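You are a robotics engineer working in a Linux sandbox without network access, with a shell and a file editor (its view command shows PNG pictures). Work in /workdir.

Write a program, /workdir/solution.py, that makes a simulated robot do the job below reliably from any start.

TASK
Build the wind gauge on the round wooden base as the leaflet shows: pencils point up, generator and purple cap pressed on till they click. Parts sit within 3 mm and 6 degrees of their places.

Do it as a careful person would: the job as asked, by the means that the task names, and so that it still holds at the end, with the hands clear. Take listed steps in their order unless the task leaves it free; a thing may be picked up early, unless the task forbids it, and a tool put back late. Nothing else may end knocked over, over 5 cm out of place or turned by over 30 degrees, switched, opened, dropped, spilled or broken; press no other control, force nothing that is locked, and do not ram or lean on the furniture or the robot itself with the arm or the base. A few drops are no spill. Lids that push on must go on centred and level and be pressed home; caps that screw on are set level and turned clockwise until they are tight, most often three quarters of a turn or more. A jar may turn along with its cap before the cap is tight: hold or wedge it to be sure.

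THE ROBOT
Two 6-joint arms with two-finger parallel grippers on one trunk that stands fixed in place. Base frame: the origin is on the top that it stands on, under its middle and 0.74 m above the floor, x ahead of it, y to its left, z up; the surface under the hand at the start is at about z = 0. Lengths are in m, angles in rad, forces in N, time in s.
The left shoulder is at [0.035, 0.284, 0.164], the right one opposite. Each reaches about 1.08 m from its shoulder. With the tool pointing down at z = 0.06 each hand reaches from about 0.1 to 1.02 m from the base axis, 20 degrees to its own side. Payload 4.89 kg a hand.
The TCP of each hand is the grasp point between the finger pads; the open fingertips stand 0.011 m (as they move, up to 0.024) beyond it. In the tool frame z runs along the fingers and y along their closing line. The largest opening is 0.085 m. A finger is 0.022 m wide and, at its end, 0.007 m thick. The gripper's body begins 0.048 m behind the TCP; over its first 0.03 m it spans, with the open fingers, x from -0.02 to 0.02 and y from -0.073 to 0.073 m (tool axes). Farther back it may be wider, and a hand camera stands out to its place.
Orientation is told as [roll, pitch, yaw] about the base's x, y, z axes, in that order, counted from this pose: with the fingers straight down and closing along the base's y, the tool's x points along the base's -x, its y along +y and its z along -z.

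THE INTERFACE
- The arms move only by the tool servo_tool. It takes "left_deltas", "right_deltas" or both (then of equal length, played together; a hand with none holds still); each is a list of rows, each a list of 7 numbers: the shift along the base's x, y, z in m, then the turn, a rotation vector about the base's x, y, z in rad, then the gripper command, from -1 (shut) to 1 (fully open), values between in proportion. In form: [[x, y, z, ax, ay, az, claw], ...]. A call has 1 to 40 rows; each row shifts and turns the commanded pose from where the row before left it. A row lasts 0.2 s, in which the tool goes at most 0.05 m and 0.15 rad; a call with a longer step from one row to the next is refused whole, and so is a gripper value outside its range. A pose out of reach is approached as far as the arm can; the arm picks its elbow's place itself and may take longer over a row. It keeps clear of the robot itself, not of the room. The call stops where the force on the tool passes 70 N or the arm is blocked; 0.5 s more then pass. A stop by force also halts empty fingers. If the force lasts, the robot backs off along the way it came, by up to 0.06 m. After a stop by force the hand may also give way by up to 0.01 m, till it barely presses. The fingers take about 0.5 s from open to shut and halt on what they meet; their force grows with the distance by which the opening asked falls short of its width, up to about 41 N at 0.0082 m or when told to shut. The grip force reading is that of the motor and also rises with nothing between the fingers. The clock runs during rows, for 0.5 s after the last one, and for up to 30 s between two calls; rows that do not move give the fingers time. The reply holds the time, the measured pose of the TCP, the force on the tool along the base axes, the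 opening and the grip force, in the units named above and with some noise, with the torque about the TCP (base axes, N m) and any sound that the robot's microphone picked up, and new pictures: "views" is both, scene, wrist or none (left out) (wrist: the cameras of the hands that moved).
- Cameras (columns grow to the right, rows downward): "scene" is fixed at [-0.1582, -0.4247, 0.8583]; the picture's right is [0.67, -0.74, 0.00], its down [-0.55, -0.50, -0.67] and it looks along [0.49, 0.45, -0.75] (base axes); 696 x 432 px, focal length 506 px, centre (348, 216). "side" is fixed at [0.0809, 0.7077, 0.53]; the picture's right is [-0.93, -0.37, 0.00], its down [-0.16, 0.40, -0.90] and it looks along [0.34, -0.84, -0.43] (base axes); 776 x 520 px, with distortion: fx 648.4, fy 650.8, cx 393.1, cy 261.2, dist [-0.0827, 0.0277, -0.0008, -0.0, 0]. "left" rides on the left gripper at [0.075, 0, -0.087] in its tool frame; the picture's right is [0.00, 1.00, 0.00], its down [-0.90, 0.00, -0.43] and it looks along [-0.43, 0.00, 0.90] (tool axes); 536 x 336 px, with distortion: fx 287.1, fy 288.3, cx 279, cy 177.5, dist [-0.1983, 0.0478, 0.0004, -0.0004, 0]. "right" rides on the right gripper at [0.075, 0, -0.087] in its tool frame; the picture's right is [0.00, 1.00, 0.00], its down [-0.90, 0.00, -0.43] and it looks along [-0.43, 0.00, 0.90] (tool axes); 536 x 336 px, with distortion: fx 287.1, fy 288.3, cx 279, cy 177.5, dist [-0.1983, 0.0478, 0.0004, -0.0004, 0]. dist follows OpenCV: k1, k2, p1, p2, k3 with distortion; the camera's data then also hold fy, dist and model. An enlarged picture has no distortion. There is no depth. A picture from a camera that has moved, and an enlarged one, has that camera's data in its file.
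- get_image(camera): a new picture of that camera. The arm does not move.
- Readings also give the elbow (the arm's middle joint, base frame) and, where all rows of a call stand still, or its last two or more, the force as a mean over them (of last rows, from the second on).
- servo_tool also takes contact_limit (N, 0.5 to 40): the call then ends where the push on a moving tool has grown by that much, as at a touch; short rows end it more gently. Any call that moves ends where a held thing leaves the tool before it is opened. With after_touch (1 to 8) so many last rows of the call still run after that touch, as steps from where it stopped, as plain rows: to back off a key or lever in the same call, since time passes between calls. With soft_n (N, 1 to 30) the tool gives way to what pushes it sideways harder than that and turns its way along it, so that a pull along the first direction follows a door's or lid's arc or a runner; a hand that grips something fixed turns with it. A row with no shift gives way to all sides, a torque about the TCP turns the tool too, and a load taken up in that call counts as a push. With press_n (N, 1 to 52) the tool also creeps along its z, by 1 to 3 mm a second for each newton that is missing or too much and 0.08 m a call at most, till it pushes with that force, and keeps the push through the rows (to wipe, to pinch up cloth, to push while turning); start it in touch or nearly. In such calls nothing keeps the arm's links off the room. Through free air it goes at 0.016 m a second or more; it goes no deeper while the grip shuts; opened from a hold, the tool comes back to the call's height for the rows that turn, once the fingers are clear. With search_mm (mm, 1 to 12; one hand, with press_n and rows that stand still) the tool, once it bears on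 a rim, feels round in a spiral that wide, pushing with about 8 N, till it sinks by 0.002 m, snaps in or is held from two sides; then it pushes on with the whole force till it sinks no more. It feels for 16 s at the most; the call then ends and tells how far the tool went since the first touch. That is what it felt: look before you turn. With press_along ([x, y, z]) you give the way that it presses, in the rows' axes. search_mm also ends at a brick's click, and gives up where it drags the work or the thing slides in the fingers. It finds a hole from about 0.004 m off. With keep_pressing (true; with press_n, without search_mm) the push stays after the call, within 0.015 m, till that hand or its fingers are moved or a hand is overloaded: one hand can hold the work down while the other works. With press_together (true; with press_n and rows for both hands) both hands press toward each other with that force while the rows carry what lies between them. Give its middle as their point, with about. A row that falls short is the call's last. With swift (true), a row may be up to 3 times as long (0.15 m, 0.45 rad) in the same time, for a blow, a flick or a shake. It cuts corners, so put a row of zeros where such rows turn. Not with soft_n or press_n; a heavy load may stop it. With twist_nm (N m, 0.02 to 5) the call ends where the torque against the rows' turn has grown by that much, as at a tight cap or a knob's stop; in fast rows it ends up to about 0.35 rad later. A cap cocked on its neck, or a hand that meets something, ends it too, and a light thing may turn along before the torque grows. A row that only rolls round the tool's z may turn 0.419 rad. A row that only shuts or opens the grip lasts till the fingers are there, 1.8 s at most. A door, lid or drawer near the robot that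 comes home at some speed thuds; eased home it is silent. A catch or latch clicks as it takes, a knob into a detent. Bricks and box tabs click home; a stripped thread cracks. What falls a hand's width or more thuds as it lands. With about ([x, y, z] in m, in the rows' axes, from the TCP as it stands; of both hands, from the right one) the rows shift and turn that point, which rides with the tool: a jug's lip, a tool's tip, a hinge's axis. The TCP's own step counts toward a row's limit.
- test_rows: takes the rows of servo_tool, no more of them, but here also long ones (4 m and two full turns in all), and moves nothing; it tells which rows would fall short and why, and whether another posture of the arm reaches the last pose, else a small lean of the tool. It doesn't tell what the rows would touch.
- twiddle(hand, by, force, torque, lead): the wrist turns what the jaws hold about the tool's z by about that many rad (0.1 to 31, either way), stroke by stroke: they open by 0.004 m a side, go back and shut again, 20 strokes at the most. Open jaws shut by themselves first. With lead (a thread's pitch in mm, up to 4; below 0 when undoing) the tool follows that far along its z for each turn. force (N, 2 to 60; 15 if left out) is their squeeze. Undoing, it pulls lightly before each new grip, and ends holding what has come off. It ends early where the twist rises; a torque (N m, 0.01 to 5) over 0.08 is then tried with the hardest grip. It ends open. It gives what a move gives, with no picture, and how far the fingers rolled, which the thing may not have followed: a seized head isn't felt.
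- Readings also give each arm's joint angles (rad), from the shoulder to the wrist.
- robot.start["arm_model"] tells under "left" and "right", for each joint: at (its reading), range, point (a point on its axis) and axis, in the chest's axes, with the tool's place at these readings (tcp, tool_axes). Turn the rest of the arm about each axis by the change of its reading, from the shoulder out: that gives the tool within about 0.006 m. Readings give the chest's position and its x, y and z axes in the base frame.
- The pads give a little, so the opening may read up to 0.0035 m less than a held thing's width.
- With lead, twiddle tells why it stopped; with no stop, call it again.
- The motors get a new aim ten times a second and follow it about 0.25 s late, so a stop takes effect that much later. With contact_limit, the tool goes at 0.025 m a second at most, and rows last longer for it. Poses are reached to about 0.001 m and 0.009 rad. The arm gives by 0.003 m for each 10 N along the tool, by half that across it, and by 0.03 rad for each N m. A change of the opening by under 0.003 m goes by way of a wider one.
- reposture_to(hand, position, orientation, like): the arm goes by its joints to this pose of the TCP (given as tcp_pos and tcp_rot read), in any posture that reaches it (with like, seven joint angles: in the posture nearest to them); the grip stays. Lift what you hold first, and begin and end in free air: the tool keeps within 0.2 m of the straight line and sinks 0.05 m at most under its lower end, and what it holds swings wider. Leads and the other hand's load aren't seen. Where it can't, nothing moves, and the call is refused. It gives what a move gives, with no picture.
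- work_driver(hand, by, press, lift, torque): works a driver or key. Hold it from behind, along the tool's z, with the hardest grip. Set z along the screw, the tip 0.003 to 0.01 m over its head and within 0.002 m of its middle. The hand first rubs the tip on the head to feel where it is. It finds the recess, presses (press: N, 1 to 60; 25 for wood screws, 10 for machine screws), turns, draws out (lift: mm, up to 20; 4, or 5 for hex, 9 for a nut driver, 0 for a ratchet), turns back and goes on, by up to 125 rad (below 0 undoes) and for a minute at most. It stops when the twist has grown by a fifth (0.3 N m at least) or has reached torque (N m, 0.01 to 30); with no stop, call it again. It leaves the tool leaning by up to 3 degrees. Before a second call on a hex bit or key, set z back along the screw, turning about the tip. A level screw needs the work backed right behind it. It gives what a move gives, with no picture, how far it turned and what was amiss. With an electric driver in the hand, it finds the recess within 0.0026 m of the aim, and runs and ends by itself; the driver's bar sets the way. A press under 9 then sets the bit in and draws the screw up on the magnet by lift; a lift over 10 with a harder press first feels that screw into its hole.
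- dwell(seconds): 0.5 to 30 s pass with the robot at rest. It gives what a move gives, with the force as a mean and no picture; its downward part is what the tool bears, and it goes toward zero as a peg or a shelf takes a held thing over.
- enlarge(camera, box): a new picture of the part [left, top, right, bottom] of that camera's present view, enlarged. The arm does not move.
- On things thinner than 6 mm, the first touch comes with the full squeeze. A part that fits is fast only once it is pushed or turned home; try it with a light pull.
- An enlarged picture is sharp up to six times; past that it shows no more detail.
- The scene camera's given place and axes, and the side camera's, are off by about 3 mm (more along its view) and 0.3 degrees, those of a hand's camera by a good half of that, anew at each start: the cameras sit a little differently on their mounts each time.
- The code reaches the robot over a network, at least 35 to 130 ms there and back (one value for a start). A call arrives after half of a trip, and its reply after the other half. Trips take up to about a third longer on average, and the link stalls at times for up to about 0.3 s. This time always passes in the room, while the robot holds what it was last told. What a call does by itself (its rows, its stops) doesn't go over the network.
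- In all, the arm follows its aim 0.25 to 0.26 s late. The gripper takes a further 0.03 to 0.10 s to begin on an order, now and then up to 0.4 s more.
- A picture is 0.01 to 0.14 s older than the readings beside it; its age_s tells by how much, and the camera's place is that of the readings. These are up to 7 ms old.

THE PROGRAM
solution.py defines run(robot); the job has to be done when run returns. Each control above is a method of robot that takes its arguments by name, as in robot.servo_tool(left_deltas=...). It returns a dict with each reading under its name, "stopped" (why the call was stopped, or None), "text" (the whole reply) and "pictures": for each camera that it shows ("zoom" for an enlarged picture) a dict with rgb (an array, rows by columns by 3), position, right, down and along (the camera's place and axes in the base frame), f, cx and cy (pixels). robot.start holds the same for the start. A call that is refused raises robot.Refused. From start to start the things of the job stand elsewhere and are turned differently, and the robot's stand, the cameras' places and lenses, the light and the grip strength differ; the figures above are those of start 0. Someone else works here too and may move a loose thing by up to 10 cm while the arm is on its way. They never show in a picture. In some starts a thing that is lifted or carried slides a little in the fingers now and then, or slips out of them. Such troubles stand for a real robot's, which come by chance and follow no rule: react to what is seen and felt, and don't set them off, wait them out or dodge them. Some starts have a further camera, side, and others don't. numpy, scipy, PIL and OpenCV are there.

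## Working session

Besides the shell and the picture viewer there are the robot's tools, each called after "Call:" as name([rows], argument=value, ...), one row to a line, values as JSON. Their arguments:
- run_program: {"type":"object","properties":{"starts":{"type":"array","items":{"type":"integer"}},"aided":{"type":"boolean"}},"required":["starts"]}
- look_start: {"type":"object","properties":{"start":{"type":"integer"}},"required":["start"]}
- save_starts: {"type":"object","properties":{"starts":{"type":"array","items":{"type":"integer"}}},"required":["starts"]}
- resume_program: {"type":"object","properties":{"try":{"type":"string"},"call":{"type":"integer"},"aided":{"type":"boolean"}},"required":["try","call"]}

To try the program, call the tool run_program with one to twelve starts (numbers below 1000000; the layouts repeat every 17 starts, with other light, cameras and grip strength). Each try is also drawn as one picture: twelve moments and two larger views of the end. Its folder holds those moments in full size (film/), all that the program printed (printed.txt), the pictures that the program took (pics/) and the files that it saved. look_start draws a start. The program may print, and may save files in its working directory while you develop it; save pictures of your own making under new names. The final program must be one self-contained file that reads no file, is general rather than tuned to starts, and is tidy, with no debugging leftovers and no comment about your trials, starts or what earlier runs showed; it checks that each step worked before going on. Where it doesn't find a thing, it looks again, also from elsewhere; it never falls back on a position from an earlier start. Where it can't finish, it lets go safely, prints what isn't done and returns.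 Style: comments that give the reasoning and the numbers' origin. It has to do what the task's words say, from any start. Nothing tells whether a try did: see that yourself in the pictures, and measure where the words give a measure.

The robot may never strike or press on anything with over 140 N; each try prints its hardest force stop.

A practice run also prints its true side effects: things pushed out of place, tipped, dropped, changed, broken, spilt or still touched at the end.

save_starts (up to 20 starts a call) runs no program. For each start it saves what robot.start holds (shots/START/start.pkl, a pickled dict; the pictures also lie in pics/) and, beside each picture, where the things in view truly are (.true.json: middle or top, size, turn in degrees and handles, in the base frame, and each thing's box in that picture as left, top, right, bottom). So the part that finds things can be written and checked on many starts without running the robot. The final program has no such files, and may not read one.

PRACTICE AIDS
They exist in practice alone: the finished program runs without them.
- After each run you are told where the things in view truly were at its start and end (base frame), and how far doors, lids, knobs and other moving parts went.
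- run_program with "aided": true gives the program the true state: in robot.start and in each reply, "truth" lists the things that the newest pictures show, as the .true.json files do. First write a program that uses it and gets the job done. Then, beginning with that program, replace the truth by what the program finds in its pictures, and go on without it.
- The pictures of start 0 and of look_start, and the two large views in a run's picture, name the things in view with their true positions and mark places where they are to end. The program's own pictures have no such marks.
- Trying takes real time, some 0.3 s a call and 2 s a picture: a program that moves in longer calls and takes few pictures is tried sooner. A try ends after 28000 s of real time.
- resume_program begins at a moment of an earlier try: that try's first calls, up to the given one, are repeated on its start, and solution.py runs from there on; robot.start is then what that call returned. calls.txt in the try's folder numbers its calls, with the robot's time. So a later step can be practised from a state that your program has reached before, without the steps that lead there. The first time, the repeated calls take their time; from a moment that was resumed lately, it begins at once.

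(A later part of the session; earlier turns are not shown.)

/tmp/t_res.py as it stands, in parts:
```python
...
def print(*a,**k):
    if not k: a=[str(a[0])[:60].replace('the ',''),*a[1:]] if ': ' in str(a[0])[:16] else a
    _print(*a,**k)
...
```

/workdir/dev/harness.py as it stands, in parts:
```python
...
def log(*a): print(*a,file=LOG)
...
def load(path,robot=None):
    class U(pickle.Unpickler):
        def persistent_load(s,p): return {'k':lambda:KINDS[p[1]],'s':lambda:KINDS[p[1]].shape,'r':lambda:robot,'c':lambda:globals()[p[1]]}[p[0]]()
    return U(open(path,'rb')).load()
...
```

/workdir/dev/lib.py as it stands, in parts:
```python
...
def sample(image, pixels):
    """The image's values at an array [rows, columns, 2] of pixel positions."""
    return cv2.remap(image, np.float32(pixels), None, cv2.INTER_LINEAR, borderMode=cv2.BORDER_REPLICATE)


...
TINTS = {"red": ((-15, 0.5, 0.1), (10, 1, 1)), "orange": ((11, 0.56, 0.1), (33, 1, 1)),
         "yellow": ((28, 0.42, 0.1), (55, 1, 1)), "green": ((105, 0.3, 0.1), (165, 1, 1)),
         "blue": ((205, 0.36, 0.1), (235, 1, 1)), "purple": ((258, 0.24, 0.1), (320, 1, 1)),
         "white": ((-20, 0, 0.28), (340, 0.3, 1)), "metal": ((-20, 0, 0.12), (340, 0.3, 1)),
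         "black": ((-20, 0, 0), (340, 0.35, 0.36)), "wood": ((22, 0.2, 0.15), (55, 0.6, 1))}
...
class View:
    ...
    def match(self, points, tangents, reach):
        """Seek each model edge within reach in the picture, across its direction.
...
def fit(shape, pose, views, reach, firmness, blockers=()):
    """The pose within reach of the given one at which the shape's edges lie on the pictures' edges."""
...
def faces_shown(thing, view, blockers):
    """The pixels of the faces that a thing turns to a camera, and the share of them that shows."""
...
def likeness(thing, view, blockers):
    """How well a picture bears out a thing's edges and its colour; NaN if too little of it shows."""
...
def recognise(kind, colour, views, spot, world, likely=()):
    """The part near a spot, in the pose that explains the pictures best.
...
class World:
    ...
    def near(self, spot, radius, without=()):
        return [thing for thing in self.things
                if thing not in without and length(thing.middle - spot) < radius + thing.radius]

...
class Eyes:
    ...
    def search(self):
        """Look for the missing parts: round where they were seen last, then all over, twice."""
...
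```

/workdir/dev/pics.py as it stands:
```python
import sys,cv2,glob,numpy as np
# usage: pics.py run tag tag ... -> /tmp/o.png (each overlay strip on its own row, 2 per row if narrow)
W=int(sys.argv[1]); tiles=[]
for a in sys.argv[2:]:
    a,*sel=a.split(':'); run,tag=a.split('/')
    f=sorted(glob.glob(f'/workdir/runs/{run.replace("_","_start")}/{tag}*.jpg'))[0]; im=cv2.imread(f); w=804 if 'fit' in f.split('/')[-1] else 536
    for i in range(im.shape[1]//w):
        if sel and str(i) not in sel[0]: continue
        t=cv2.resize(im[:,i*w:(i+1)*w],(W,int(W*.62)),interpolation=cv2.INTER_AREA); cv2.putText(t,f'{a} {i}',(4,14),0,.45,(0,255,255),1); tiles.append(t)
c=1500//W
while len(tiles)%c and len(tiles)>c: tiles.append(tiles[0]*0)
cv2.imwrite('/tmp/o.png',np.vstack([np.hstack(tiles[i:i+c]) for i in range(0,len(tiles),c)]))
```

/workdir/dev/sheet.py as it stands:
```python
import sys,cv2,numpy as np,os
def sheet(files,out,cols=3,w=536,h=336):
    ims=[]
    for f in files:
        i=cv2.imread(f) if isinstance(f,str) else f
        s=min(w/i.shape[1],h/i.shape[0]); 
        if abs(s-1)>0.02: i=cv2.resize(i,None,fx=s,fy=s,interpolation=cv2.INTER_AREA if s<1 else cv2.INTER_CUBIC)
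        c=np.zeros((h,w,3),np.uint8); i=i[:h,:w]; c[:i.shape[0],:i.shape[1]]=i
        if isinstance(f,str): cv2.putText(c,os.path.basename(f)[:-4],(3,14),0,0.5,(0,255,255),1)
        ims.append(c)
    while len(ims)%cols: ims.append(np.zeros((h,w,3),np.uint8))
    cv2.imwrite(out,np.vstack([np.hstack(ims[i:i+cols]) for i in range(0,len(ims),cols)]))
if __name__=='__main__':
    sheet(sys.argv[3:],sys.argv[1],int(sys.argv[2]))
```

```bash
cd /workdir && cat > dev/e_bowl.py <<'E'
import re,glob,sys
import numpy as np
for run in sys.argv[1:]:
    print('RUN',run)
    for f in sorted(glob.glob(f'/workdir/runs/{run}_start*/log.txt')):
        L=[l for l in open(f) if 'TEXT' not in l]
        i=0; plan=[]
        for i,l in enumerate(L):
            if l.startswith(' plan'):
                plan=[x.split() for x in L[i+1:i+5] if x.startswith('     ')]
                if plan and plan[0][1]=='w34' and 'scoop' in ''.join(L[i:i+14]):
                    # find grip
                    ops=[];fit=None;out='ok'
                    state=0
                    for m in L[i+1:]:
                        if m.startswith('=====') or m.startswith(' plan'): break
                        if 'SETBACK' in m and 'camera' not in m: out=m.strip()[8:]; break
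                        if m.startswith(' > close_on'): state+=1
                        mm=re.search(r'#\d+ t\S+ (\w) .* c(-[\d.]+) .*op([\d.]+)',m)
                        if state>=1 and mm and mm[1]==plan[0][0][0] and float(mm[2])<-0.2 and fit is None: ops.append(float(mm[3]))
                        if state>=1 and fit is None and re.search(r'fit\d+_\d+_scoop',m): fit=re.search(r'moved\[(.*?)\].*sc\[(.*?)\]',m).groups()
                    if ops: print(f[-10:-8],'direct' if len(plan)==2 else 'handov',re.search(r'tip\[(.*?)\]',L[i+1])[1].ljust(20),ops[0],ops[-1],np.round(np.array(fit[0].split(),float),1) if fit else '',fit[1] if fit else '',out)
E
python dev/e_bowl.py 028 030 | cut -c1-150
```

```text
RUN 028
35 handov 50.66 -3.81  1.15    31.2 31.2 [ 0.4  0.1 -0.1 -0.5 -1.5  1.2] 0.9  0.73 ok
35 direct 49.65  3.03 -3.72    34.1 34.1 [-0.5  0.4 -0.3  0.1 -1.  -0.3] 0.69 0.85 ok
35 handov 56.17 -3.19 -1.08    31.3 31.3 [-0.7 -0.6  0.7 -0.4  1.2 -0.8] 0.86 0.52 ok
36 handov 55.06 -4.79 -0.63    31.1 31.1 [-1.  -0.4 -0.7  1.7 -0.   0.7] 0.59 0.81 ok
36 direct 48.83  2.37 -4.51    33.8 33.8 [-0.7  0.4 -0.8  1.5 -0.6 -0. ] 0.61 0.83 ok
36 handov 50.66 -3.81  1.15    31.2 31.2 [ 0.3 -1.7  1.  -0.   0.  -0.7] 0.74 0.71 ok
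36 handov 55.06 -4.79 -0.63    31.3 31.3 [ 0.1 -0.  -0.  -0.2 -0.1  0.8] 0.9  0.72 ok
38 direct 48.47  2.08 -4.86    33.6 33.6 [ 0.2  0.3  0.2  0.5 -2.1 -0.1] 0.6  0.84 ok
38 direct 48.47  2.08 -4.86    34.3 33.6 [-0.2 -0.6 -0.4 -1.4 -0.1  0.9] 0.4  0.63 ok
38 handov 51.81 -4.79  0.      33.8 33.8 [-0.5 -0.2  1.4  0.3 -4.9  0. ] 0.72 0.87 ok
38 direct 51.51 -1.27 -1.92    34.0 34.0 [-0.7 -0.1 -0.4  0.6  0.  -0.8] 0.6  0.87 ok
38 handov 52.96 -0.52  0.      33.9 33.9 [-0.4  0.   0.1 -0.4 -0.2  0.4] 0.74 0.81 ok
39 handov 56.35 -2.48 -1.15    31.8 31.1 [-0.7 -0.6 -0.9 -1.1 -0.1  0.8] 0.66 0.92 ok
39 direct 50.04  2.35 -3.34    34.1 0.0   the scoop slipped out of the left hand
39 handov 49.65 -2.66  1.56    31.1 31.1 [-1.6  0.4  0.3  0.1  2.6  1.4] 0.86 0.83 ok
39 handov 50.66 -3.81  1.15    31.3 31.3 [ 0.8  0.6  0.2  0.1  1.1 -0.4] 0.88 0.75 ok
40 direct 51.14 -1.78 -2.28    33.9 33.9 [-0.1 -0.3  0.4  0.1  0.2  0. ] 0.88 0.85 ok
40 handov 50.66 -3.81  1.15    31.4 31.4 [ 0.2  0.5 -0.  -0.4 -0.6  0.5] 0.85 0.76 ok
40 handov 56.03 -3.79 -1.02    31.7 31.7 [ 0.5  0.   1.6 -0.9 -1.   0.6] 0.79 0.79 ok
43 direct 48.47  2.08 -4.86    34.0 34.0 [ 1.  -0.2  0.   0.5 -1.5  0.2] 0.65 0.86 ok
43 handov 55.38 -4.22 -1.81    33.5 33.5 [ 0.5 -1.   1.5 -1.5 -0.7  0.2] 0.88 0.76 ok
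43 handov 55.06 -4.79 -0.63    31.2 31.2 [-0.4 -0.8 -0.2  0.7  0.  -0.8] 0.87 0.69 ok
43 handov 50.66 -3.81  1.15    31.2 31.2 [ 0.6 -0.1  0.3 -0.3 -1.2  1. ] 0.82 0.76 ok
44 handov 50.66 -3.81  1.15    31.3 31.3 [ 0.9  0.7 -0.7 -0.7 -0.6 -0.3] 0.66 0.75 ok
44 handov 49.65 -2.66  1.56    31.1 31.1 [ 0.5  0.5  0.5  0.7 -0.5  1.2] 0.66 0.83 ok
44 direct 48.47  2.08 -4.86    33.8 33.8 [ 0.6 -0.3 -0.3 -0.7 -0.2  0.1] 0.69 0.83 ok
45 direct 59.43  4.57 -5.72    34.1 34.1 [-0.  -0.6  0.3 -0.5 -1.5  0.3] 0.76 0.78 ok
45 direct 48.47  2.08 -4.86    33.8 33.8 [-0.4  0.1 -0.   1.8  0.4  0. ] 0.66 0.78 ok
45 direct 59.57  4.37 -5.87    34.0 34.0 [ 0.   0.4  0.6 -0.4 -0.5 -0.1] 0.64 0.89 ok
45 handov 55.06 -4.79 -0.63    31.7 30.8 [ 0.8  0.4 -0.  -0.8  0.7 -0.1] 0.96 0.67 ok
46 handov 55.78 -4.76 -0.92    31.3 31.3 [ 0.1 -0.2 -0.3 -0.1  0.2  0.6] 0.71 0.86 ok
46 handov 53.5 -5.5  0.        33.8 33.8 [-0.2 -0.1  0.8 -1.   0.6  1.1] 0.74 0.74 ok
46 handov 50.66 -3.81  1.15    31.4 31.0 [-0.9 -2.7  2.5 -0.7 -1.7 -0.2] 0.7 0.7 ok
46 direct 51.29 -1.57 -2.13    34.2 33.6 [-0.6 -0.1 -1.  -3.4  1.1  1. ] 0.84 ok
49 direct 48.47  2.08 -4.86    33.8 33.8 [ 1.9  0.   0.1 -0.   0.1 -0.5] 0.65 0.76 ok
49 handov 50.66 -3.81  1.15    31.3 0.2   the scoop slipped out of the left hand
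49 handov 55.13 -5.47 -1.58    34.1 34.1 [-0.7 -0.5  0.3 -0.4  0.5  0.8] 0.63 0.81 ok
49 handov 55.77 -4.81 -0.92    31.6 31.6 [ 0.  -0.6  0.8  0.2 -0.4 -0. ] 0.83 0.58 ok
50 direct 48.75  2.3  -4.59    34.0 34.0 [ 1.2  0.  -0.  -0.   0.  -0. ] 0.71 0.78 ok
50 direct 48.62  0.38 -4.71    33.7 33.7 [-0.1  0.2  0.1  1.3 -0.   0.2] 0.66 0.82 ok
50 handov 50.66 -3.81  1.15    31.1 31.1 [-0.8 -1.   0.2  0.2  0.6 -0.6] 0.76 0.72 ok
RUN 030
51 handov 50.66 -3.81  1.15    31.1 31.1 [-0.   0.7  0.4  0.3 -0.5  0.3] 0.58 0.9  ok
51 direct 50.27  3.53 -3.12    33.4 32.3 [-1.1 -1.2 -3.8  3.1 -3.5  1.1] 0.62 0.9  the scoop slipped out of the left hand
51 direct 49.91 -1.38 -3.47    31.3 31.3 [-1.1 -5.6 -3.1 -0.2 -1.3  2.2] 0.54 0.27 the scoop does not go in
51 handov 51.94 -4.79  0.63    30.8 30.8 [ 0.2 -0.4  0.1  0.6  1.   0. ] 0.91 0.77 the scoop does not go in
51 direct 51.51 -1.27 -1.93    34.1 34.1 [ 0.1  1.4  1.4 -1.2  1.  -0.9] 0.83 0.81 the scoop does not go in
51 handov 50.66 -3.81  1.15    31.2 31.1 [ 0.2  0.   0.5 -2.2 -6.   0.4] 0.75 0.8  the scoop does not go in
51 direct 48.62  0.38 -4.71    33.5 33.5 [-0.1 -0.2 -0.2 -0.  -0.3  1.1] 0.9  0.71 the scoop does not go in
51 handov 50.43 -3.81  0.      33.5 33.5 [-0.1  0.5  0.5  3.   0.5  1.2] 0.79 0.87 the scoop does not go in
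51 direct 59.43  4.57 -5.72    34.0 33.6 [-0.8  2.7  4.8  1.3  4.2 -1.7] 0.76 0.83 the scoop does not go in
51 direct 58.45  5.94 -4.78    34.2 33.7 [-0.5  0.9  1.9  1.   2.  -0.5] 0.81 0.83 the scoop does not go in
51 direct 57.95 -1.21 -4.3     34.1 34.1 [ 0.2 -2.1  0.1  3.8  0.4  3.1] 0.73 0.83 the scoop does not go in
52 handov 50.66 -3.81  1.15    31.1 31.1 [ 0.6  0.2  0.3  0.3 -0.6  0.9] 0.91 0.76 ok
52 direct 49.33  2.77 -4.03    33.7 33.7 [ 0.2 -0.6 -0.1  1.4 -0.4 -0.2] 0.66 0.87 ok
52 handov 56.26 -2.83 -1.12    31.4 31.4 [-0.8 -0.7  0.4 -0.8  2.2  0.6] 0.83 0.66 ok
54 handov 50.66 -3.81  1.15    31.1 30.1 [-1.9 -1.   2.2  1.4 -3.4  3.8] 0.28 0.31 the scoop does not show in the fingers
54 direct 48.93  2.45 -4.42    33.9 33.9 [0.4 0.7 0.  0.6 1.7 0.1] 0.92 0.77 ok
54 handov 57.   -1.21 -3.38    33.7 33.7 [-0.   0.7  1.7 -0.9 -1.4  1.1] 0.77 0.85 ok
54 direct 50.13  2.47 -3.26    34.0 34.0 [-0.2  0.5  0.5  0.1  1.3 -0.3] 0.58 0.91 ok
54 direct 51.35 -1.49 -2.08    34.0 32.7 [ 1.2  5.9 -0.2  9.4 -0.5  6.6] 0.55 the scoop does not go in
54 handov 50.66 -3.81  1.15    31.5 31.5 [ 0.2 -0.2 -0.6  0.2 -0.7  0. ] 0.67 0.78 ok
55 direct 48.62  0.38 -4.71    33.4 33.4 [ 2.1 -0.1 -0.6 -1.   1.6 -0.6] 0.63 0.8  ok
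55 direct 48.47  2.08 -4.86    33.8 33.4 [ 0.6  1.3 -4.6  5.8  2.1  2.2] 0.65 0.81 ok
55 handov 53.09 -0.02  0.      27.6 27.6   the fingers did not close on the scoop as planned
55 handov 61.5  -1.43  0.      33.9 33.9 [-0.1  0.   0.5  0.5 -0.5 -0. ] 0.77 0.7  ok
57 direct 51.36 -1.48 -2.07    34.2 34.2 [ 0.7  0.2 -0.   0.3 -0.2  0.3] 0.84 0.84 ok
57 direct 48.62  0.38 -4.71    33.8 33.8 [ 0.  -0.2 -0.7  1.1 -0.7  0.4] 0.9  0.74 ok
57 handov 56.22 -3.02 -1.1     31.6 31.6 [ 0.5  0.6 -0.2  0.5 -0.2  0.6] 0.84 0.74 ok
58 handov 50.66 -3.81  1.15    31.7 31.4 [-1.1 -0.6 -0.1 -2.7  0.7  1. ] 0.64 0.81 ok
58 handov 50.66 -3.81  1.15    31.3 31.3 [ 0.6 -0.1  0.3 -1.3 -4.5  4.3] 0.78 0.74 ok
58 handov 49.65 -2.66  1.56    31.2 31.2 [-0.8 -0.   0.5 -0.5  0.2  0.8] 0.76 0.84 ok
58 direct 49.83  3.17 -3.55    33.9 33.9 [ 0.  -0.4  0.4 -0.3 -0.4  0.1] 0.71 0.85 ok
59 handov 55.07 -5.79 -1.52    33.7 33.7 [ 0.4 -0.6  0.1  0.6 -0.1  0.4] 0.79 0.59 ok
59 handov 50.66 -3.81  1.15    31.1 31.1 [-0.2 -0.5 -0.5  3.6 -0.5 -2. ] 0.8  0.63 ok
59 handov 51.75 -1.77  0.71    31.9 31.9 [ 0.1 -0.8 -0.1  0.1  1.7  1.2] 0.68 0.83 ok
60 direct 48.47  2.08 -4.86    34.2 34.2 [ 0.5  0.8 -0.9  0.2 -1.3  0.6] 0.65 0.86 ok
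60 handov 55.25 -4.88 -1.69    33.8 33.8 [ 0.7  0.7  1.   0.2 -0.7  0.2] 0.78 0.75 ok
60 handov 55.06 -4.79 -0.63    31.3 31.3 [-0.6 -0.1  0.1 -0.   0.1 -0. ] 0.88 0.71 ok
60 handov 50.66 -3.81  1.15    30.8 30.8 [ 1.9  0.5  0.5 -0.1 -2.8  0.8] 0.86 0.74 ok
61 handov 50.66 -3.81  1.15    31.2 31.2 [ 0.1 -0.2  0.2 -0.   0.  -0.2] 0.63 0.85 ok
61 handov 55.06 -4.79 -0.63    31.4 31.4 [ 0.3 -0.4 -0.6  0.9 -0.3  0.2] 0.74 0.91 ok
61 handov 49.65 -2.66  1.56    31.4 31.4 [-0.1 -0.4  0.1  0.1 -0.2  0.2] 0.73 0.76 ok
61 direct 51.44 -1.37 -1.99    33.8 33.8 [ 0.1 -0.2 -0.8 -0.5  0.5 -0.4] 0.87 0.72 ok
62 direct 59.57  4.37 -5.87    34.2 34.2 [ 0.8 -1.  -0.1 -0.2 -1.7 -0.2] 0.76 0.8  ok
62 direct 51.57 -1.18 -1.86    34.3 34.3 [-0.   0.9 -0.   1.7  0.4  0.2] 0.7 0.8 ok
62 direct 59.57  4.37 -5.87    34.0 34.0 [-0.6 -0.1 -0.3  0.4 -0.5 -0.5] 0.64 0.85 ok
62 handov 55.06 -4.79 -0.63    31.4 31.4 [-0.2 -0.2  0.6 -0.5  0.6 -0.4] 0.93 0.69 ok
64 handov 53.87 -5.81 -0.15    31.4 27.1   the scoop slipped out of the left hand
64 direct 49.68  0.3  -3.69    34.1 33.3 [ 0.4 -3.5 -2.  -4.1 -1.8  5. ] 0.59 0.62 the scoop slipped out of the left hand
64 direct 52.17 -1.7  -1.28    33.8 26.8   the scoop slipped out of the left hand
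64 handov 52.5  -0.36  0.4     31.2 31.2 [-0.6  0.2  0.2  0.4  0.5  1. ] 0.68 0.89 ok
64 handov 50.66 -3.81  1.15    31.1 31.1 [ 0.7  1.  -0.2  1.  -1.4  0.6] 0.77 0.85 ok
65 direct 48.62  0.38 -4.71    33.6 33.6 [ 0.4  0.6 -0.8 -0.5  1.4  0.2] 0.86 0.74 ok
65 handov 50.66 -3.81  1.15    31.3 31.3 [-0.2  0.5 -0.   0.1 -0.6  0.7] 0.62 0.89 ok
65 direct 51.63 -1.1  -1.8     34.0 34.0 [ 0.2 -0.4 -0.3 -1.3  0.2  0.5] 0.66 0.79 ok
```

```bash
cd /workdir && grep -v TEXT runs/030_start57/log.txt | grep -B12 -A9 "SETBACK the pencil" | cut -c1-170; echo; grep -v TEXT runs/030_start57/log.txt | awk '/===== disc/,/===== cap/' | cut -c1-170 | grep -v "^ > \|  #" | head -40; echo; grep -v TEXT runs/030_start60/log.txt | awk '/===== disc/,/===== cap/' | cut -c1-170 | grep -v "^ > \|  #" | head -40;  grep "survey short" runs/030*/log.txt | cut -c1-200
```

```text
   #137 t306.7 r 2r d[0.43 0.27 0.  ] c-0.91 {'press_n': 1} -> [371.4 155.5 118.2] F[0.1, -0.6, 0.3] op7.0 
   #138 t308.5 r 6r d[-0.  -0.  -0.6] c-0.91 {'press_n': 4} -> [371.5 155.5 107.8] F[-1.1, 0.2, -0.7] op7.0 
   #139 t310.3 r 6r d[-0.  -0.  -0.6] c-0.91 {'press_n': 4} -> [371.5 155.3  98.2] F[0.3, 0.3, 0.1] op7.0 
   #140 t312.1 r 6r d[-0.  -0.  -0.6] c-0.91 {'press_n': 4} -> [371.7 155.3  94.4] F[-0.6, -0.3, 4.4] op7.0 
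   #141 t314.0 r 6r d[-0.  -0.  -0.6] c-0.91 {'press_n': 4} -> [371.7 155.4  94.4] F[-0.2, -0.1, 4.8] op7.0 
   fit145_57_pencil moved[ 0.61  0.59 -0.22  1.26 -0.96  0.01] at[372.5  155.91  23.32] tilt1.6 sc[0.85 0.74]
 > let_go
   #146 t318.8 r 3r d[0. 0. 0.] c-0.64 {} -> [371.8 155.5  94.4] F[-0.07, -0.18, -0.04] op14.9 
   #147 t320.8 r 7r d[ 0.68  0.85 59.99] c-0.64 {'soft_n': 30} -> [372.2 156.1 154.4] F[0.0, 0.2, -0.2] op14.9 
 > check
   fit150_58_base moved[-0.06 -0.25 -0.19  0.04 -0.1  -0.1 ] at[335.16 155.01  11.85] tilt0.1 sc[0.78 0.88]
   fit150_59_pencil moved[ 1.47  1.1   0.97  0.05 -0.57 -0.01] at[373.97 157.01  24.29] tilt2.1 sc[0.88 0.69]
  SETBACK the pencil does not show in its place
 > scan
 > scan
 > inspect
   #151 t325.8 r 5r d[ 14.77 -59.63  46.99] c0.04 {} -> [387.2  95.9 201.6] F[0.22, -0.11, 0.21] op44.1 
   #152 t328.4 l 10r d[-26.62 -17.52 -30.11] c0.04 {} -> [397.2 229.9 106.2] F[0.02, -0.09, -0.04] op44.4 
   rec154_60_yellow at[373.26 156.22  68.03] tilt0 ev71 like[0.85] err2.6 t1.1
   #156 t336.2 r 23r d[ -4.34  14.61 -59.7 ] c0.04 {} -> [382.5 110.5 143.2] F[-0.38, 0.28, 0.02] op44.1 
   rec158_61_yellow at[371.28 155.05  67.81] tilt0 ev153 like[0.91 0.87] err0.3 t5.2
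===== pencil 2 call 159 pics 66 real 667 in calls 331

===== disc call 722 pics 215 real 2484 in calls 1839
   rec725_175_black at[186.58  31.58  11.01] tilt31 ev111 like[0.88] err0.8 t0.6
   rec730_176_black at[186.45  31.66  11.06] tilt31 ev189 like[0.34 0.87] err0.8 t5.3
 plan 3.8 7.7s
     right w34 lean17 az-16 tip[-4.06  0.    3.71] gap4 so0.06 c0.5+2.9
     right w34 lean15 az-30 tip[-4.06  0.    3.71] gap4 so0.04 c0.4+2.9
   fit735_177_disc moved[-0.51 -0.1   0.01  0.03  1.53  0.01] at[188.03  31.53   7.65] tilt29.9 sc[0.82 0.94 0.69]
  SETBACK the fingers did not close on the disc as planned
   rec745_178_black at[194.09  23.04  25.56] tilt71 ev26 like[0.04] err17.7 t0.8
  SETBACK the disc is not where it was seen
   rec749_179_white at[180.91  81.51  17.06] tilt94 ev63 like[0.51] err121.7 t1.3
   rec749_180_metal at[152.8   83.76  28.61] tilt171 ev6 like[0.4] err132.3 t0.5
   rec749_181_black at[166.1   78.98   4.38] tilt2 ev72 like[0.06] err0.4 t0.4
   rec754_182_white at[184.89  77.44  10.64] tilt131 ev-32 like[0.25 0.15] err116.7 t1.3
   rec754_183_metal at[162.53  90.37  27.76] tilt148 ev-4 like[0.5  0.01] err121.4 t1.0
   rec754_184_black at[166.45  78.75   4.32] tilt2 ev97 like[0.86 0.34] err0.6 t1.1
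   rec758_185_black at[166.1   78.86   4.56] tilt1 ev126 like[0.96] err0.6 t0.5
   rec764_186_black at[166.23  78.61   4.08] tilt1 ev251 like[0.95 0.94] err0.5 t2.8
 plan 1.7 3.2s
     left w34 lean1 az156 tip[-0.    0.    6.57] gap4 so0.04 c0.2+1.3
     left w34 lean0 az150 tip[-0.    0.    6.57] gap4 so0.04 c0.2+1.3
   fit768_187_disc moved[0.04 0.11 0.12 0.   0.21 0.  ] at[166.25  78.76   0.2 ] tilt0.7 sc[0.84 0.93 0.93]
   fit784_188_disc moved[ 0.3   0.   -0.03 -0.98 -0.66 -0.01] at[336.79 157.55 176.18] tilt178.6 sc[0.88 0.9 ]
   fit784_189_generator moved[ 0.31  0.09  0.01 -0.74  0.5  -0.01] at[337.4  157.14  92.1 ] tilt0.8 sc[nan 0.6]
   fit796_190_disc moved[ 0.09 -0.06 -0.21  0.02  0.42 -0.01] at[338.36 157.45 144.46] tilt178.9 sc[0.87 0.83]
   fit801_191_generator moved[ 0.29  0.05 -0.04  0.78  0.05 -0.  ] at[337.68 157.19  92.06] tilt0.2 sc[0.74 0.56]
   fit801_192_disc moved[-0.16 -0.24  0.34  0.51 -0.67  0.01] at[338.19 157.21 144.8 ] tilt179.4 sc[0.88 0.93]
  CHECK disc [ 0.45 -0.1   0.24 -0.42 -0.49  0.  ]
===== cap call 801 pics 236 real 2671 in calls 1985

===== disc call 714 pics 200 real 2642 in calls 1778
   rec717_180_black at[299.33 -20.19  17.81] tilt2 ev92 like[0.39] err2.2 t0.4
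  SETBACK the disc is not where it was seen
   rec721_181_purple at[237.23  94.46  21.51] tilt9 ev33 like[0.93] err1.6 t0.4
   rec722_182_white at[295.14 -32.27  34.32] tilt73 ev51 like[0.32] err127.2 t1.6
   rec722_183_metal at[287.31 -12.67  40.75] tilt149 ev24 like[0.54] err238.2 t0.7
   rec722_184_black at[299.42 -18.73  15.85] tilt2 ev97 like[0.85] err0.5 t0.9
   rec723_185_white at[199.39   2.74  22.31] tilt2 ev-96 like[0.01] err54.8 t1.2
   rec723_186_metal at[201.58 -11.8   26.76] tilt91 ev-39 like[0.15] err272.5 t0.5
   rec723_187_black at[212.7   -6.83  30.7 ] tilt109 ev-42 like[0.] err88.4 t0.4
   rec724_188_white at[225.15  97.99  26.79] tilt50 ev-25 like[0.29] err64.7 t1.5
   rec724_189_metal at[228.23  83.07  14.85] tilt99 ev-10 like[0.45] err194.9 t0.7
   rec724_190_black at[234.14  70.02  24.95] tilt96 ev-27 like[0.03] err110.5 t0.4
   rec727_191_black at[299.38 -18.76  15.78] tilt1 ev110 like[0.26] err0.5 t0.4
  SETBACK the disc is not where it was seen
   rec732_192_purple at[236.93  94.24  19.46] tilt0 ev36 like[1.] err0.6 t0.4
   rec733_193_white at[292.58   0.09  22.24] tilt92 ev-1 like[0.22] err129.1 t1.2
   rec733_194_metal at[298.72  -8.53  42.31] tilt154 ev3 like[0.38] err231.9 t0.5
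   rec733_195_black at[298.83 -18.45  17.65] tilt0 ev111 like[0.92] err1.7 t0.4
   rec737_196_black at[299.25 -18.82  15.62] tilt2 ev81 like[0.26] err0.5 t0.4
  SETBACK the disc is not where it was seen
   rec741_197_white at[319.89 -16.76  18.44] tilt90 ev61 like[0.53] err124.1 t1.3
   rec741_198_metal at[308.25 -31.68  44.62] tilt150 ev32 like[0.61] err251.6 t0.5
   rec741_199_black at[300.28 -19.9   18.44] tilt1 ev109 like[0.83] err2.9 t0.4
   rec742_200_white at[483.72 107.11  51.98] tilt138 ev-53 like[0.18] err75.6 t1.1
   rec742_201_metal at[495.29 106.97  40.47] tilt70 ev-51 like[0.13] err98.5 t0.5
   rec742_202_black at[497.66  94.33  28.11] tilt78 ev-4 like[0.05] err229.0 t0.3
   rec743_203_white at[479.48  78.85  61.62] tilt137 ev-31 like[0.06] err67.7 t1.1
   rec743_204_metal at[475.27  64.31  36.27] tilt90 ev2 like[0.36] err130.7 t0.5
   rec743_205_black at[469.59  37.29  23.06] tilt98 ev-36 like[0.] err179.8 t0.3
   rec746_206_black at[299.26 -18.87  16.41] tilt1 ev115 like[0.93] err0.5 t0.5
   rec750_207_black at[299.1  -18.99  15.8 ] tilt1 ev215 like[0.88 0.88] err0.2 t2.4
 plan 2.1 3.5s
     right w34 lean1 az-156 tip[-0.   0.   5.9] gap4 so0.04 c0.2+1.8
     right w34 lean1 az-75 tip[-0.   0.   5.9] gap4 so0.04 c0.2+1.8
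   fit754_208_disc moved[ 0.11 -0.05  0.11 -0.08  0.16 -0.  ] at[299.25 -19.07  11.91] tilt0.6 sc[0.91 0.89 0.84]
   fit768_209_disc moved[ 0.07 -0.12  0.44  0.24 -0.1   0.  ] at[333.94 207.35 176.34] tilt179.8 sc[0.88 0.88]
   fit768_210_generator moved[ 0.14 -0.03  0.01  0.23  0.67 -0.01] at[334.42 206.66  91.54] tilt0.8 sc[ nan 0.72]
   fit779_211_disc moved[ 0.07  0.03 -0.12  0.4   0.29 -0.01] at[335.71 207.01 144.73] tilt178.8 sc[0.89 0.84]
   fit784_212_generator moved[ 0.41 -0.46  0.02 -0.08  0.    0.  ] at[334.83 206.2   91.57] tilt0.9 sc[0.56 0.71]
runs/030_start51/log.txt:survey short {} [('metal', 9)]
runs/030_start52/log.txt:survey short {} [('purple', 3)]
runs/030_start54/log.txt:survey short {} []
runs/030_start55/log.txt:survey short {} [('green', 5), ('blue', 4), ('white', 3), ('yellow', 3)]
runs/030_start57/log.txt:survey short {} []
runs/030_start58/log.txt:survey short {} [('white', 4)]
runs/030_start59/log.txt:survey short {} [('white', 5)]
runs/030_start60/log.txt:survey short {} [('white', 6)]
runs/030_start61/log.txt:survey short {} [('red', 6)]
runs/030_start62/log.txt:survey short {} [('black', 3), ('metal', 4)]
runs/030_start64/log.txt:survey short {} [('white', 6), ('green', 3)]
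runs/030_start65/log.txt:survey short {} []
```

```bash
cd /workdir && python dev/pics.py 500 030_60/rec717_180 030_60/rec727_191 030_60/rec737_196 030_57/rec749_181:0 030_57/rec730_176:0 030_57/rec754_184:1; cat dev/ld.py | head -60; cat dev/harness.py
```

```text
import sys,pickle,time,glob
sys.path.insert(0,'/workdir/dev')
import os
_cwd=os.getcwd(); os.chdir('/tmp')
exec(compile(open('/workdir/dev/lib.py').read()+open('/workdir/dev/harness.py').read().split("CUR={}")[0],'/workdir/dev/lib.py','exec'))
os.chdir(_cwd)
from sheet import sheet
def ov(view,things,scale=2,crop=None,blockers=()):
    img=cv2.resize(np.uint8(view.rgb),None,fx=scale,fy=scale,interpolation=cv2.INTER_CUBIC); allp=[]
    for shape,pose in things:
        pts,tg=view.edges_of(shape,pose,blockers)
        if not len(pts): continue
        px=view.project(carry(pose,pts))[0]; allp.append(px)
        for p,q in zip(px,support(shape,pose,[view],blockers)[0]):
            cv2.circle(img,tuple(np.int32(((p+0.5)*scale-0.5)*16)),14,(255,0,255) if q<0.4 else (0,255,0),-1,cv2.LINE_AA,4)
    if crop and allp:
        allp=np.concatenate(allp); lo=np.maximum((allp.min(0)-crop)*scale,0).astype(int); hi=((allp.max(0)+crop)*scale).astype(int)
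        img=img[lo[1]:hi[1],lo[0]:hi[0]]
    return img
def show(imgs,out='/tmp/o.png',cols=3,w=640,h=400): sheet([np.ascontiguousarray(np.uint8(i)[...,::-1]) for i in imgs],out,cols,w,h)
def survey(n): return load(f'/workdir/dev/survey{n}.pkl')
SURVEYS=[1,2,4,5,6,7,8,10,11,12,14,15,16]

import pickle,time,sys,io,traceback,os
LOG=open('log.txt','w',buffering=1)
def log(*a): print(*a,file=LOG)
np.set_printoptions(precision=2,suppress=True,linewidth=200)
KINDS={k.name:k for k in [BASE,SOCKETS,HOLDER,PEG,STAND,STOPS,*[v[0] for v in KIT.values()]]}
class Proxy:
    def __init__(s,robot,n0=0): s._r=robot; s.start=robot.start; s.Refused=robot.Refused; s.n=n0; s.pics=0; s.t=0; s.truth={}; s.seen={}
    def __getattr__(s,name):
        f=getattr(s._r,name)
        def call(**kw):
            t=time.time(); r=f(**kw); s.t+=time.time()-t
            s.n+=1
            if name=='enlarge': s.pics+=1; s.truth=r.get('truth'); s.seen.update({(t['name'],tuple(t['centre'])):t for t in s.truth or [] if 'centre' in t})
            elif name=='servo_tool':
                h='left' if 'left_deltas' in kw else 'right'; rows=np.array(kw[h+'_deltas'])
                o={k:v for k,v in kw.items() if 'deltas' not in k and k!='press_along'}
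                log(f"   #{s.n} t{r['time']} {h[0]} {len(rows)}r d{rows[:,:3].sum(0)*1000} c{rows[-1,6]:.2f} {o} -> {np.array(r[h+'_tcp_pos'])*1000} F{r.get(h+'_mean force',r[h+'_ft_force'])} op{r[h+'_opening']*1000:.1f}",r['stopped'] or '')
            if 'text' in r and name!='enlarge':
                extra=[l for l in r['text'].split('\n') if not l.startswith(('time','left_','right_','chest','left joints','right joints','truth'))]
                if extra: log('      TEXT',extra,[k for k in r if not k.startswith(('left','right','chest')) and k not in('time','text','pictures','stopped','truth')])
            return r
        return call
class Pk(pickle.Pickler):
    def persistent_id(s,o):
        if isinstance(o,Kind): return ('k',o.name)
        if isinstance(o,Shape): return ('s',[k.name for k in KINDS.values() if k.shape is o][0])
        if isinstance(o,Proxy): return ('r',0)
        if isinstance(o,type) and o.__name__ in globals() and globals()[o.__name__] is o and o.__module__==Kind.__module__: return ('c',o.__name__)
def save(obj,path):
    with open(path,'wb') as f: Pk(f).dump(obj)
def load(path,robot=None):
    class U(pickle.Unpickler):
        def persistent_load(s,p): return {'k':lambda:KINDS[p[1]],'s':lambda:KINDS[p[1]].shape,'r':lambda:robot,'c':lambda:globals()[p[1]]}[p[0]]()
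    return U(open(path,'rb')).load()
View.__getstate__=lambda s:{k:(np.uint8(v) if k=='rgb' else v) for k,v in s.__dict__.items() if k in('rgb','hand','arms','told','camera','focal','centre')}
View.__setstate__=lambda s,d:s.__dict__.update({**d,'rgb':np.float32(d['rgb'])})
def d6(a,b): d=difference(a,b); return np.r_[d[:3]/MM,d[3:]/DEG]
def overlay(view,shape,pose,blockers):
    pts,tg=view.edges_of(shape,pose,blockers); img=cv2.resize(np.uint8(view.rgb),None,fx=2,fy=2,interpolation=cv2.INTER_CUBIC)
    if len(pts):
        for p,q in zip(view.project(carry(pose,pts))[0],support(shape,pose,[view],blockers)[0]):
            cv2.circle(img,tuple(np.int32(((p+0.5)*2-0.5)*16)),14,(255,0,255) if q<0.4 else (0,255,0),-1,cv2.LINE_AA,4)
    return img
CUR={}
def wrap(cls,name,after=None,before=None):
    f=getattr(cls,name)
    def g(s,*a,**k):
        if before: before(s,*a,**k)
        else: log(' >',name)
        r=f(s,*a,**k)
        if after: after(r,s,*a,**k)
        return r
    setattr(cls,name,g)
def _refit(r,s,thing,views,*a,**k):
    n=CUR['robot'].n; CUR['k']=CUR.get('k',0)+1; tag=f"fit{n:03d}_{CUR['k']}_{thing.kind.name}"
    log(f"   {tag} moved{d6(CUR['p'],thing.pose)} at{thing.pose[:3,3]*1000} tilt{np.degrees(angle_between(thing.pose[:3,2],Z)):.1f} sc{np.array(r)}")
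    bl=s.world.near(thing.middle,0.12,[thing])
    cv2.imwrite(tag+'.jpg',np.hstack([cv2.resize(overlay(v,thing.shape,thing.pose,bl),(804,498),interpolation=cv2.INTER_AREA) for v in views])[...,::-1])
    save((thing.kind,CUR['p'],thing.pose,views,a,k,bl),tag+'.pkl')
wrap(Eyes,'refit',_refit,lambda s,t,*a,**k:CUR.update(p=t.pose))
for _n in ('pick','close_on','let_go','hand_over','bring','take_aim','insert','put_down','loosen'): wrap(Builder,_n)
for _n in ('inspect','scan'): wrap(Eyes,_n)
wrap(Builder,'check',lambda r,s,step,part:log('  CHECK',step.title,d6(step.seat,step.kind.aligned(part.pose,step.seat))))
def _init(s,*a): log('  SETBACK',*a); Exception.__init__(s,*a)
Setback.__init__=_init
def desc(h):
    T=h.tool; return f"{h.hand} w{h.grip.width/MM:.0f} lean{np.degrees(angle_between(T[:3,2],-Z)):.0f} az{np.degrees(heading(T[:3,0])):.0f} tip{carry(h.in_part,[0,0,tip_reach(h.grip.width)])/MM} gap{h.gap/MM:.0f} so{h.standoff} c{h.cost:.1f}+{h.grip.cost(h.depth):.1f}"
_plan=plan_grips
def plan_grips(*a,**k):
    t=time.time(); c,holds=_plan(*a,**k); log(f' plan {c:.1f} {time.time()-t:.1f}s')
    for h in holds or []: log('    ',desc(h))
    return c,holds

TK={'half pencil':PENCIL,'spacer sleeve':SLEEVE,'tower deck':DECK,'rotor hub':HUB,'wind scoop':SCOOP,'locking disc':DISC,'small generator':GENERATOR,'spindle cap':CAP}
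def terr(th,truth):
    c=[np.array(t['centre']) for t in truth if TK.get(t['name']) is th.kind]
    return min([length(carry(p,th.shape.middle)-x) for p in th.pose@th.kind.symmetries for x in c],default=1)*1000
_rec=recognise
def recognise(kind,colour,views,spot,world,likely=()):
    t=time.time(); th=_rec(kind,colour,views,spot,world,likely); ev=th.evidence; bl=world.near(spot,0.1)
    CUR['k']=CUR.get('k',0)+1; tag=f"rec{CUR['robot'].n:03d}_{CUR['k']}_{colour}"
    log(f"   {tag} at{th.middle*1000} tilt{np.degrees(angle_between(th.pose[:3,2],Z)):.0f} ev{ev:.0f} like{np.array([likeness(th,v,bl) for v in views])} err{terr(th,CUR['robot'].seen.values()):.1f} t{time.time()-t:.1f}")
    cv2.imwrite(tag+'.jpg',np.hstack([cv2.resize(overlay(v,th.shape,th.pose,bl),(536,332),interpolation=cv2.INTER_AREA) for v in views])[...,::-1])
    save((kind,colour,views,spot,world,likely),tag+'.pkl')
    return th
```

View /tmp/o.png

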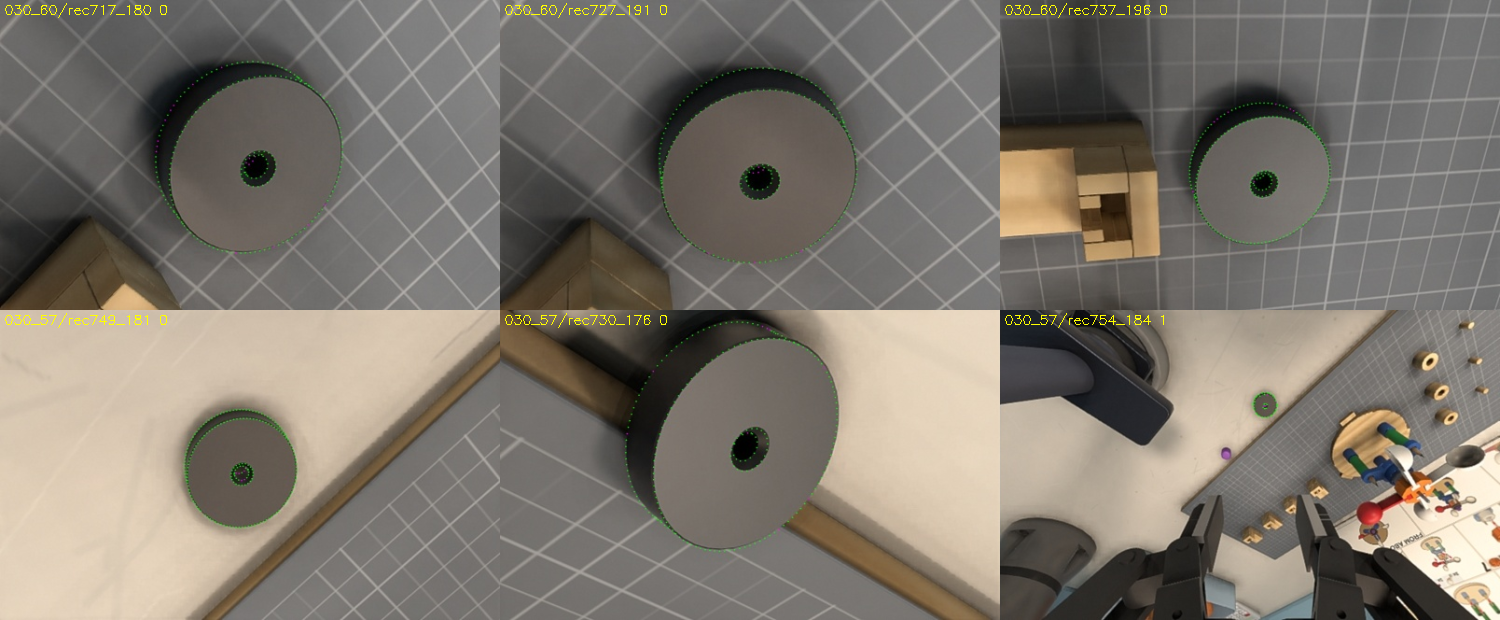

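```bash
cd /workdir && cat > dev/e_black.py <<'E'
from ld import *
import re
rows=[]
part=int(sys.argv[1])
for f in sorted(glob.glob('/workdir/runs/030_start*/log.txt'))[part::2]:
    for l in open(f):
        m=re.match(r'\s+(rec\d+_\d+_black) .* ev(-?\d+) like\[(.*?)\] err([\d.]+)',l)
        if not m or (int(m[2])<10): continue
        kind,colour,views,spot,world,likely=load(f[:-7]+m[1]+'.pkl')
        out=[]
        for top in (0.36,0.6):
            TINTS['black']=((-20,0,0),(340,0.35,top))
            th=recognise(kind,colour,views,spot,world,likely); bl=world.near(spot,0.1)
            px,_=faces_shown(th,views[0],bl)
            v=sample(views[0].hsv,px[None])[0][:,2] if len(px) else [0]
            out+=[round(th.evidence),round(float(likeness(th,views[0],bl)),2)]
        print(f[-10:-8],m[1],'TRUE' if float(m[4])<4 else 'false',out,np.round(np.percentile(v,[10,50,90]),2),flush=True)
E
(dev/py dev/e_black.py 0 > /tmp/b0.txt 2>&1 & dev/py dev/e_black.py 1 > /tmp/b1.txt 2>&1; wait); cat /tmp/b0.txt /tmp/b1.txt | grep TRUE | awk '{print}' | sort -t, -k2 -n | head -14; echo; cat /tmp/b0.txt /tmp/b1.txt | grep false | python -c "
import sys,re
for l in sys.stdin:
    a=eval(re.search(r'\[.*?\]',l)[0].replace('nan','0'))
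    if (a[0]>40 and a[1]>.55) or (a[2]>40 and a[3]>.55): print(l.strip())
"; cat /tmp/b0.txt /tmp/b1.txt | grep -c false;  cat /tmp/b0.txt /tmp/b1.txt | grep -c TRUE
```

```text
57 rec749_181_black TRUE [72, 0.06, 113, 0.93] [0.37 0.38 0.39]
60 rec727_191_black TRUE [110, 0.26, 122, 0.92] [0.08 0.39 0.42]
60 rec737_196_black TRUE [81, 0.26, 111, 0.89] [0.06 0.43 0.48]
51 rec1801_373_black TRUE [54, 0.27, 97, 0.95] [0.12 0.5  0.54]
51 rec1805_376_black TRUE [61, 0.28, 115, 0.93] [0.13 0.46 0.51]
51 rec1799_367_black TRUE [68, 0.29, 117, 0.93] [0.1  0.49 0.53]
57 rec730_176_black TRUE [189, 0.34, 223, 0.92] [0.11 0.44 0.48]
58 rec747_182_black TRUE [207, 0.35, 230, 0.84] [0.06 0.44 0.52]
60 rec717_180_black TRUE [92, 0.39, 106, 0.86] [0.06 0.39 0.42]
64 rec830_234_black TRUE [193, 0.43, 218, 0.88] [0.12 0.38 0.43]
54 rec728_174_black TRUE [163, 0.68, 163, 0.68] [0.11 0.12 0.32]
54 rec044_11_black TRUE [70, 0.75, 68, 0.75] [0.13 0.14 0.37]
61 rec773_189_black TRUE [170, 0.75, 169, 0.76] [0.05 0.24 0.25]
61 rec066_35_black TRUE [105, 0.78, 105, 0.78] [0.29 0.31 0.31]

51 rec305_94_black false [43, 0.79, 43, 0.79] [0.26 0.29 0.35]
51 rec657_167_black false [11, 0.44, 55, 0.9] [0.33 0.37 0.42]
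51 rec705_182_black false [43, 0.8, 39, 0.9] [0.35 0.36 0.42]
51 rec1298_288_black false [53, 0.91, 53, 0.91] [0.26 0.32 0.33]
51 rec1823_397_black false [45, 0.7, 48, 0.73] [0.35 0.36 0.36]
57 rec554_139_black false [35, 0.67, 63, 0.86] [0.37 0.39 0.41]
61 rec092_62_black false [50, 0.79, 50, 0.79] [0.18 0.32 0.35]
64 rec660_199_black false [17, 0.13, 56, 0.63] [0.26 0.47 0.67]
52 rec581_169_black false [38, 0.74, 69, 0.88] [0.4  0.41 0.49]
37
49
```

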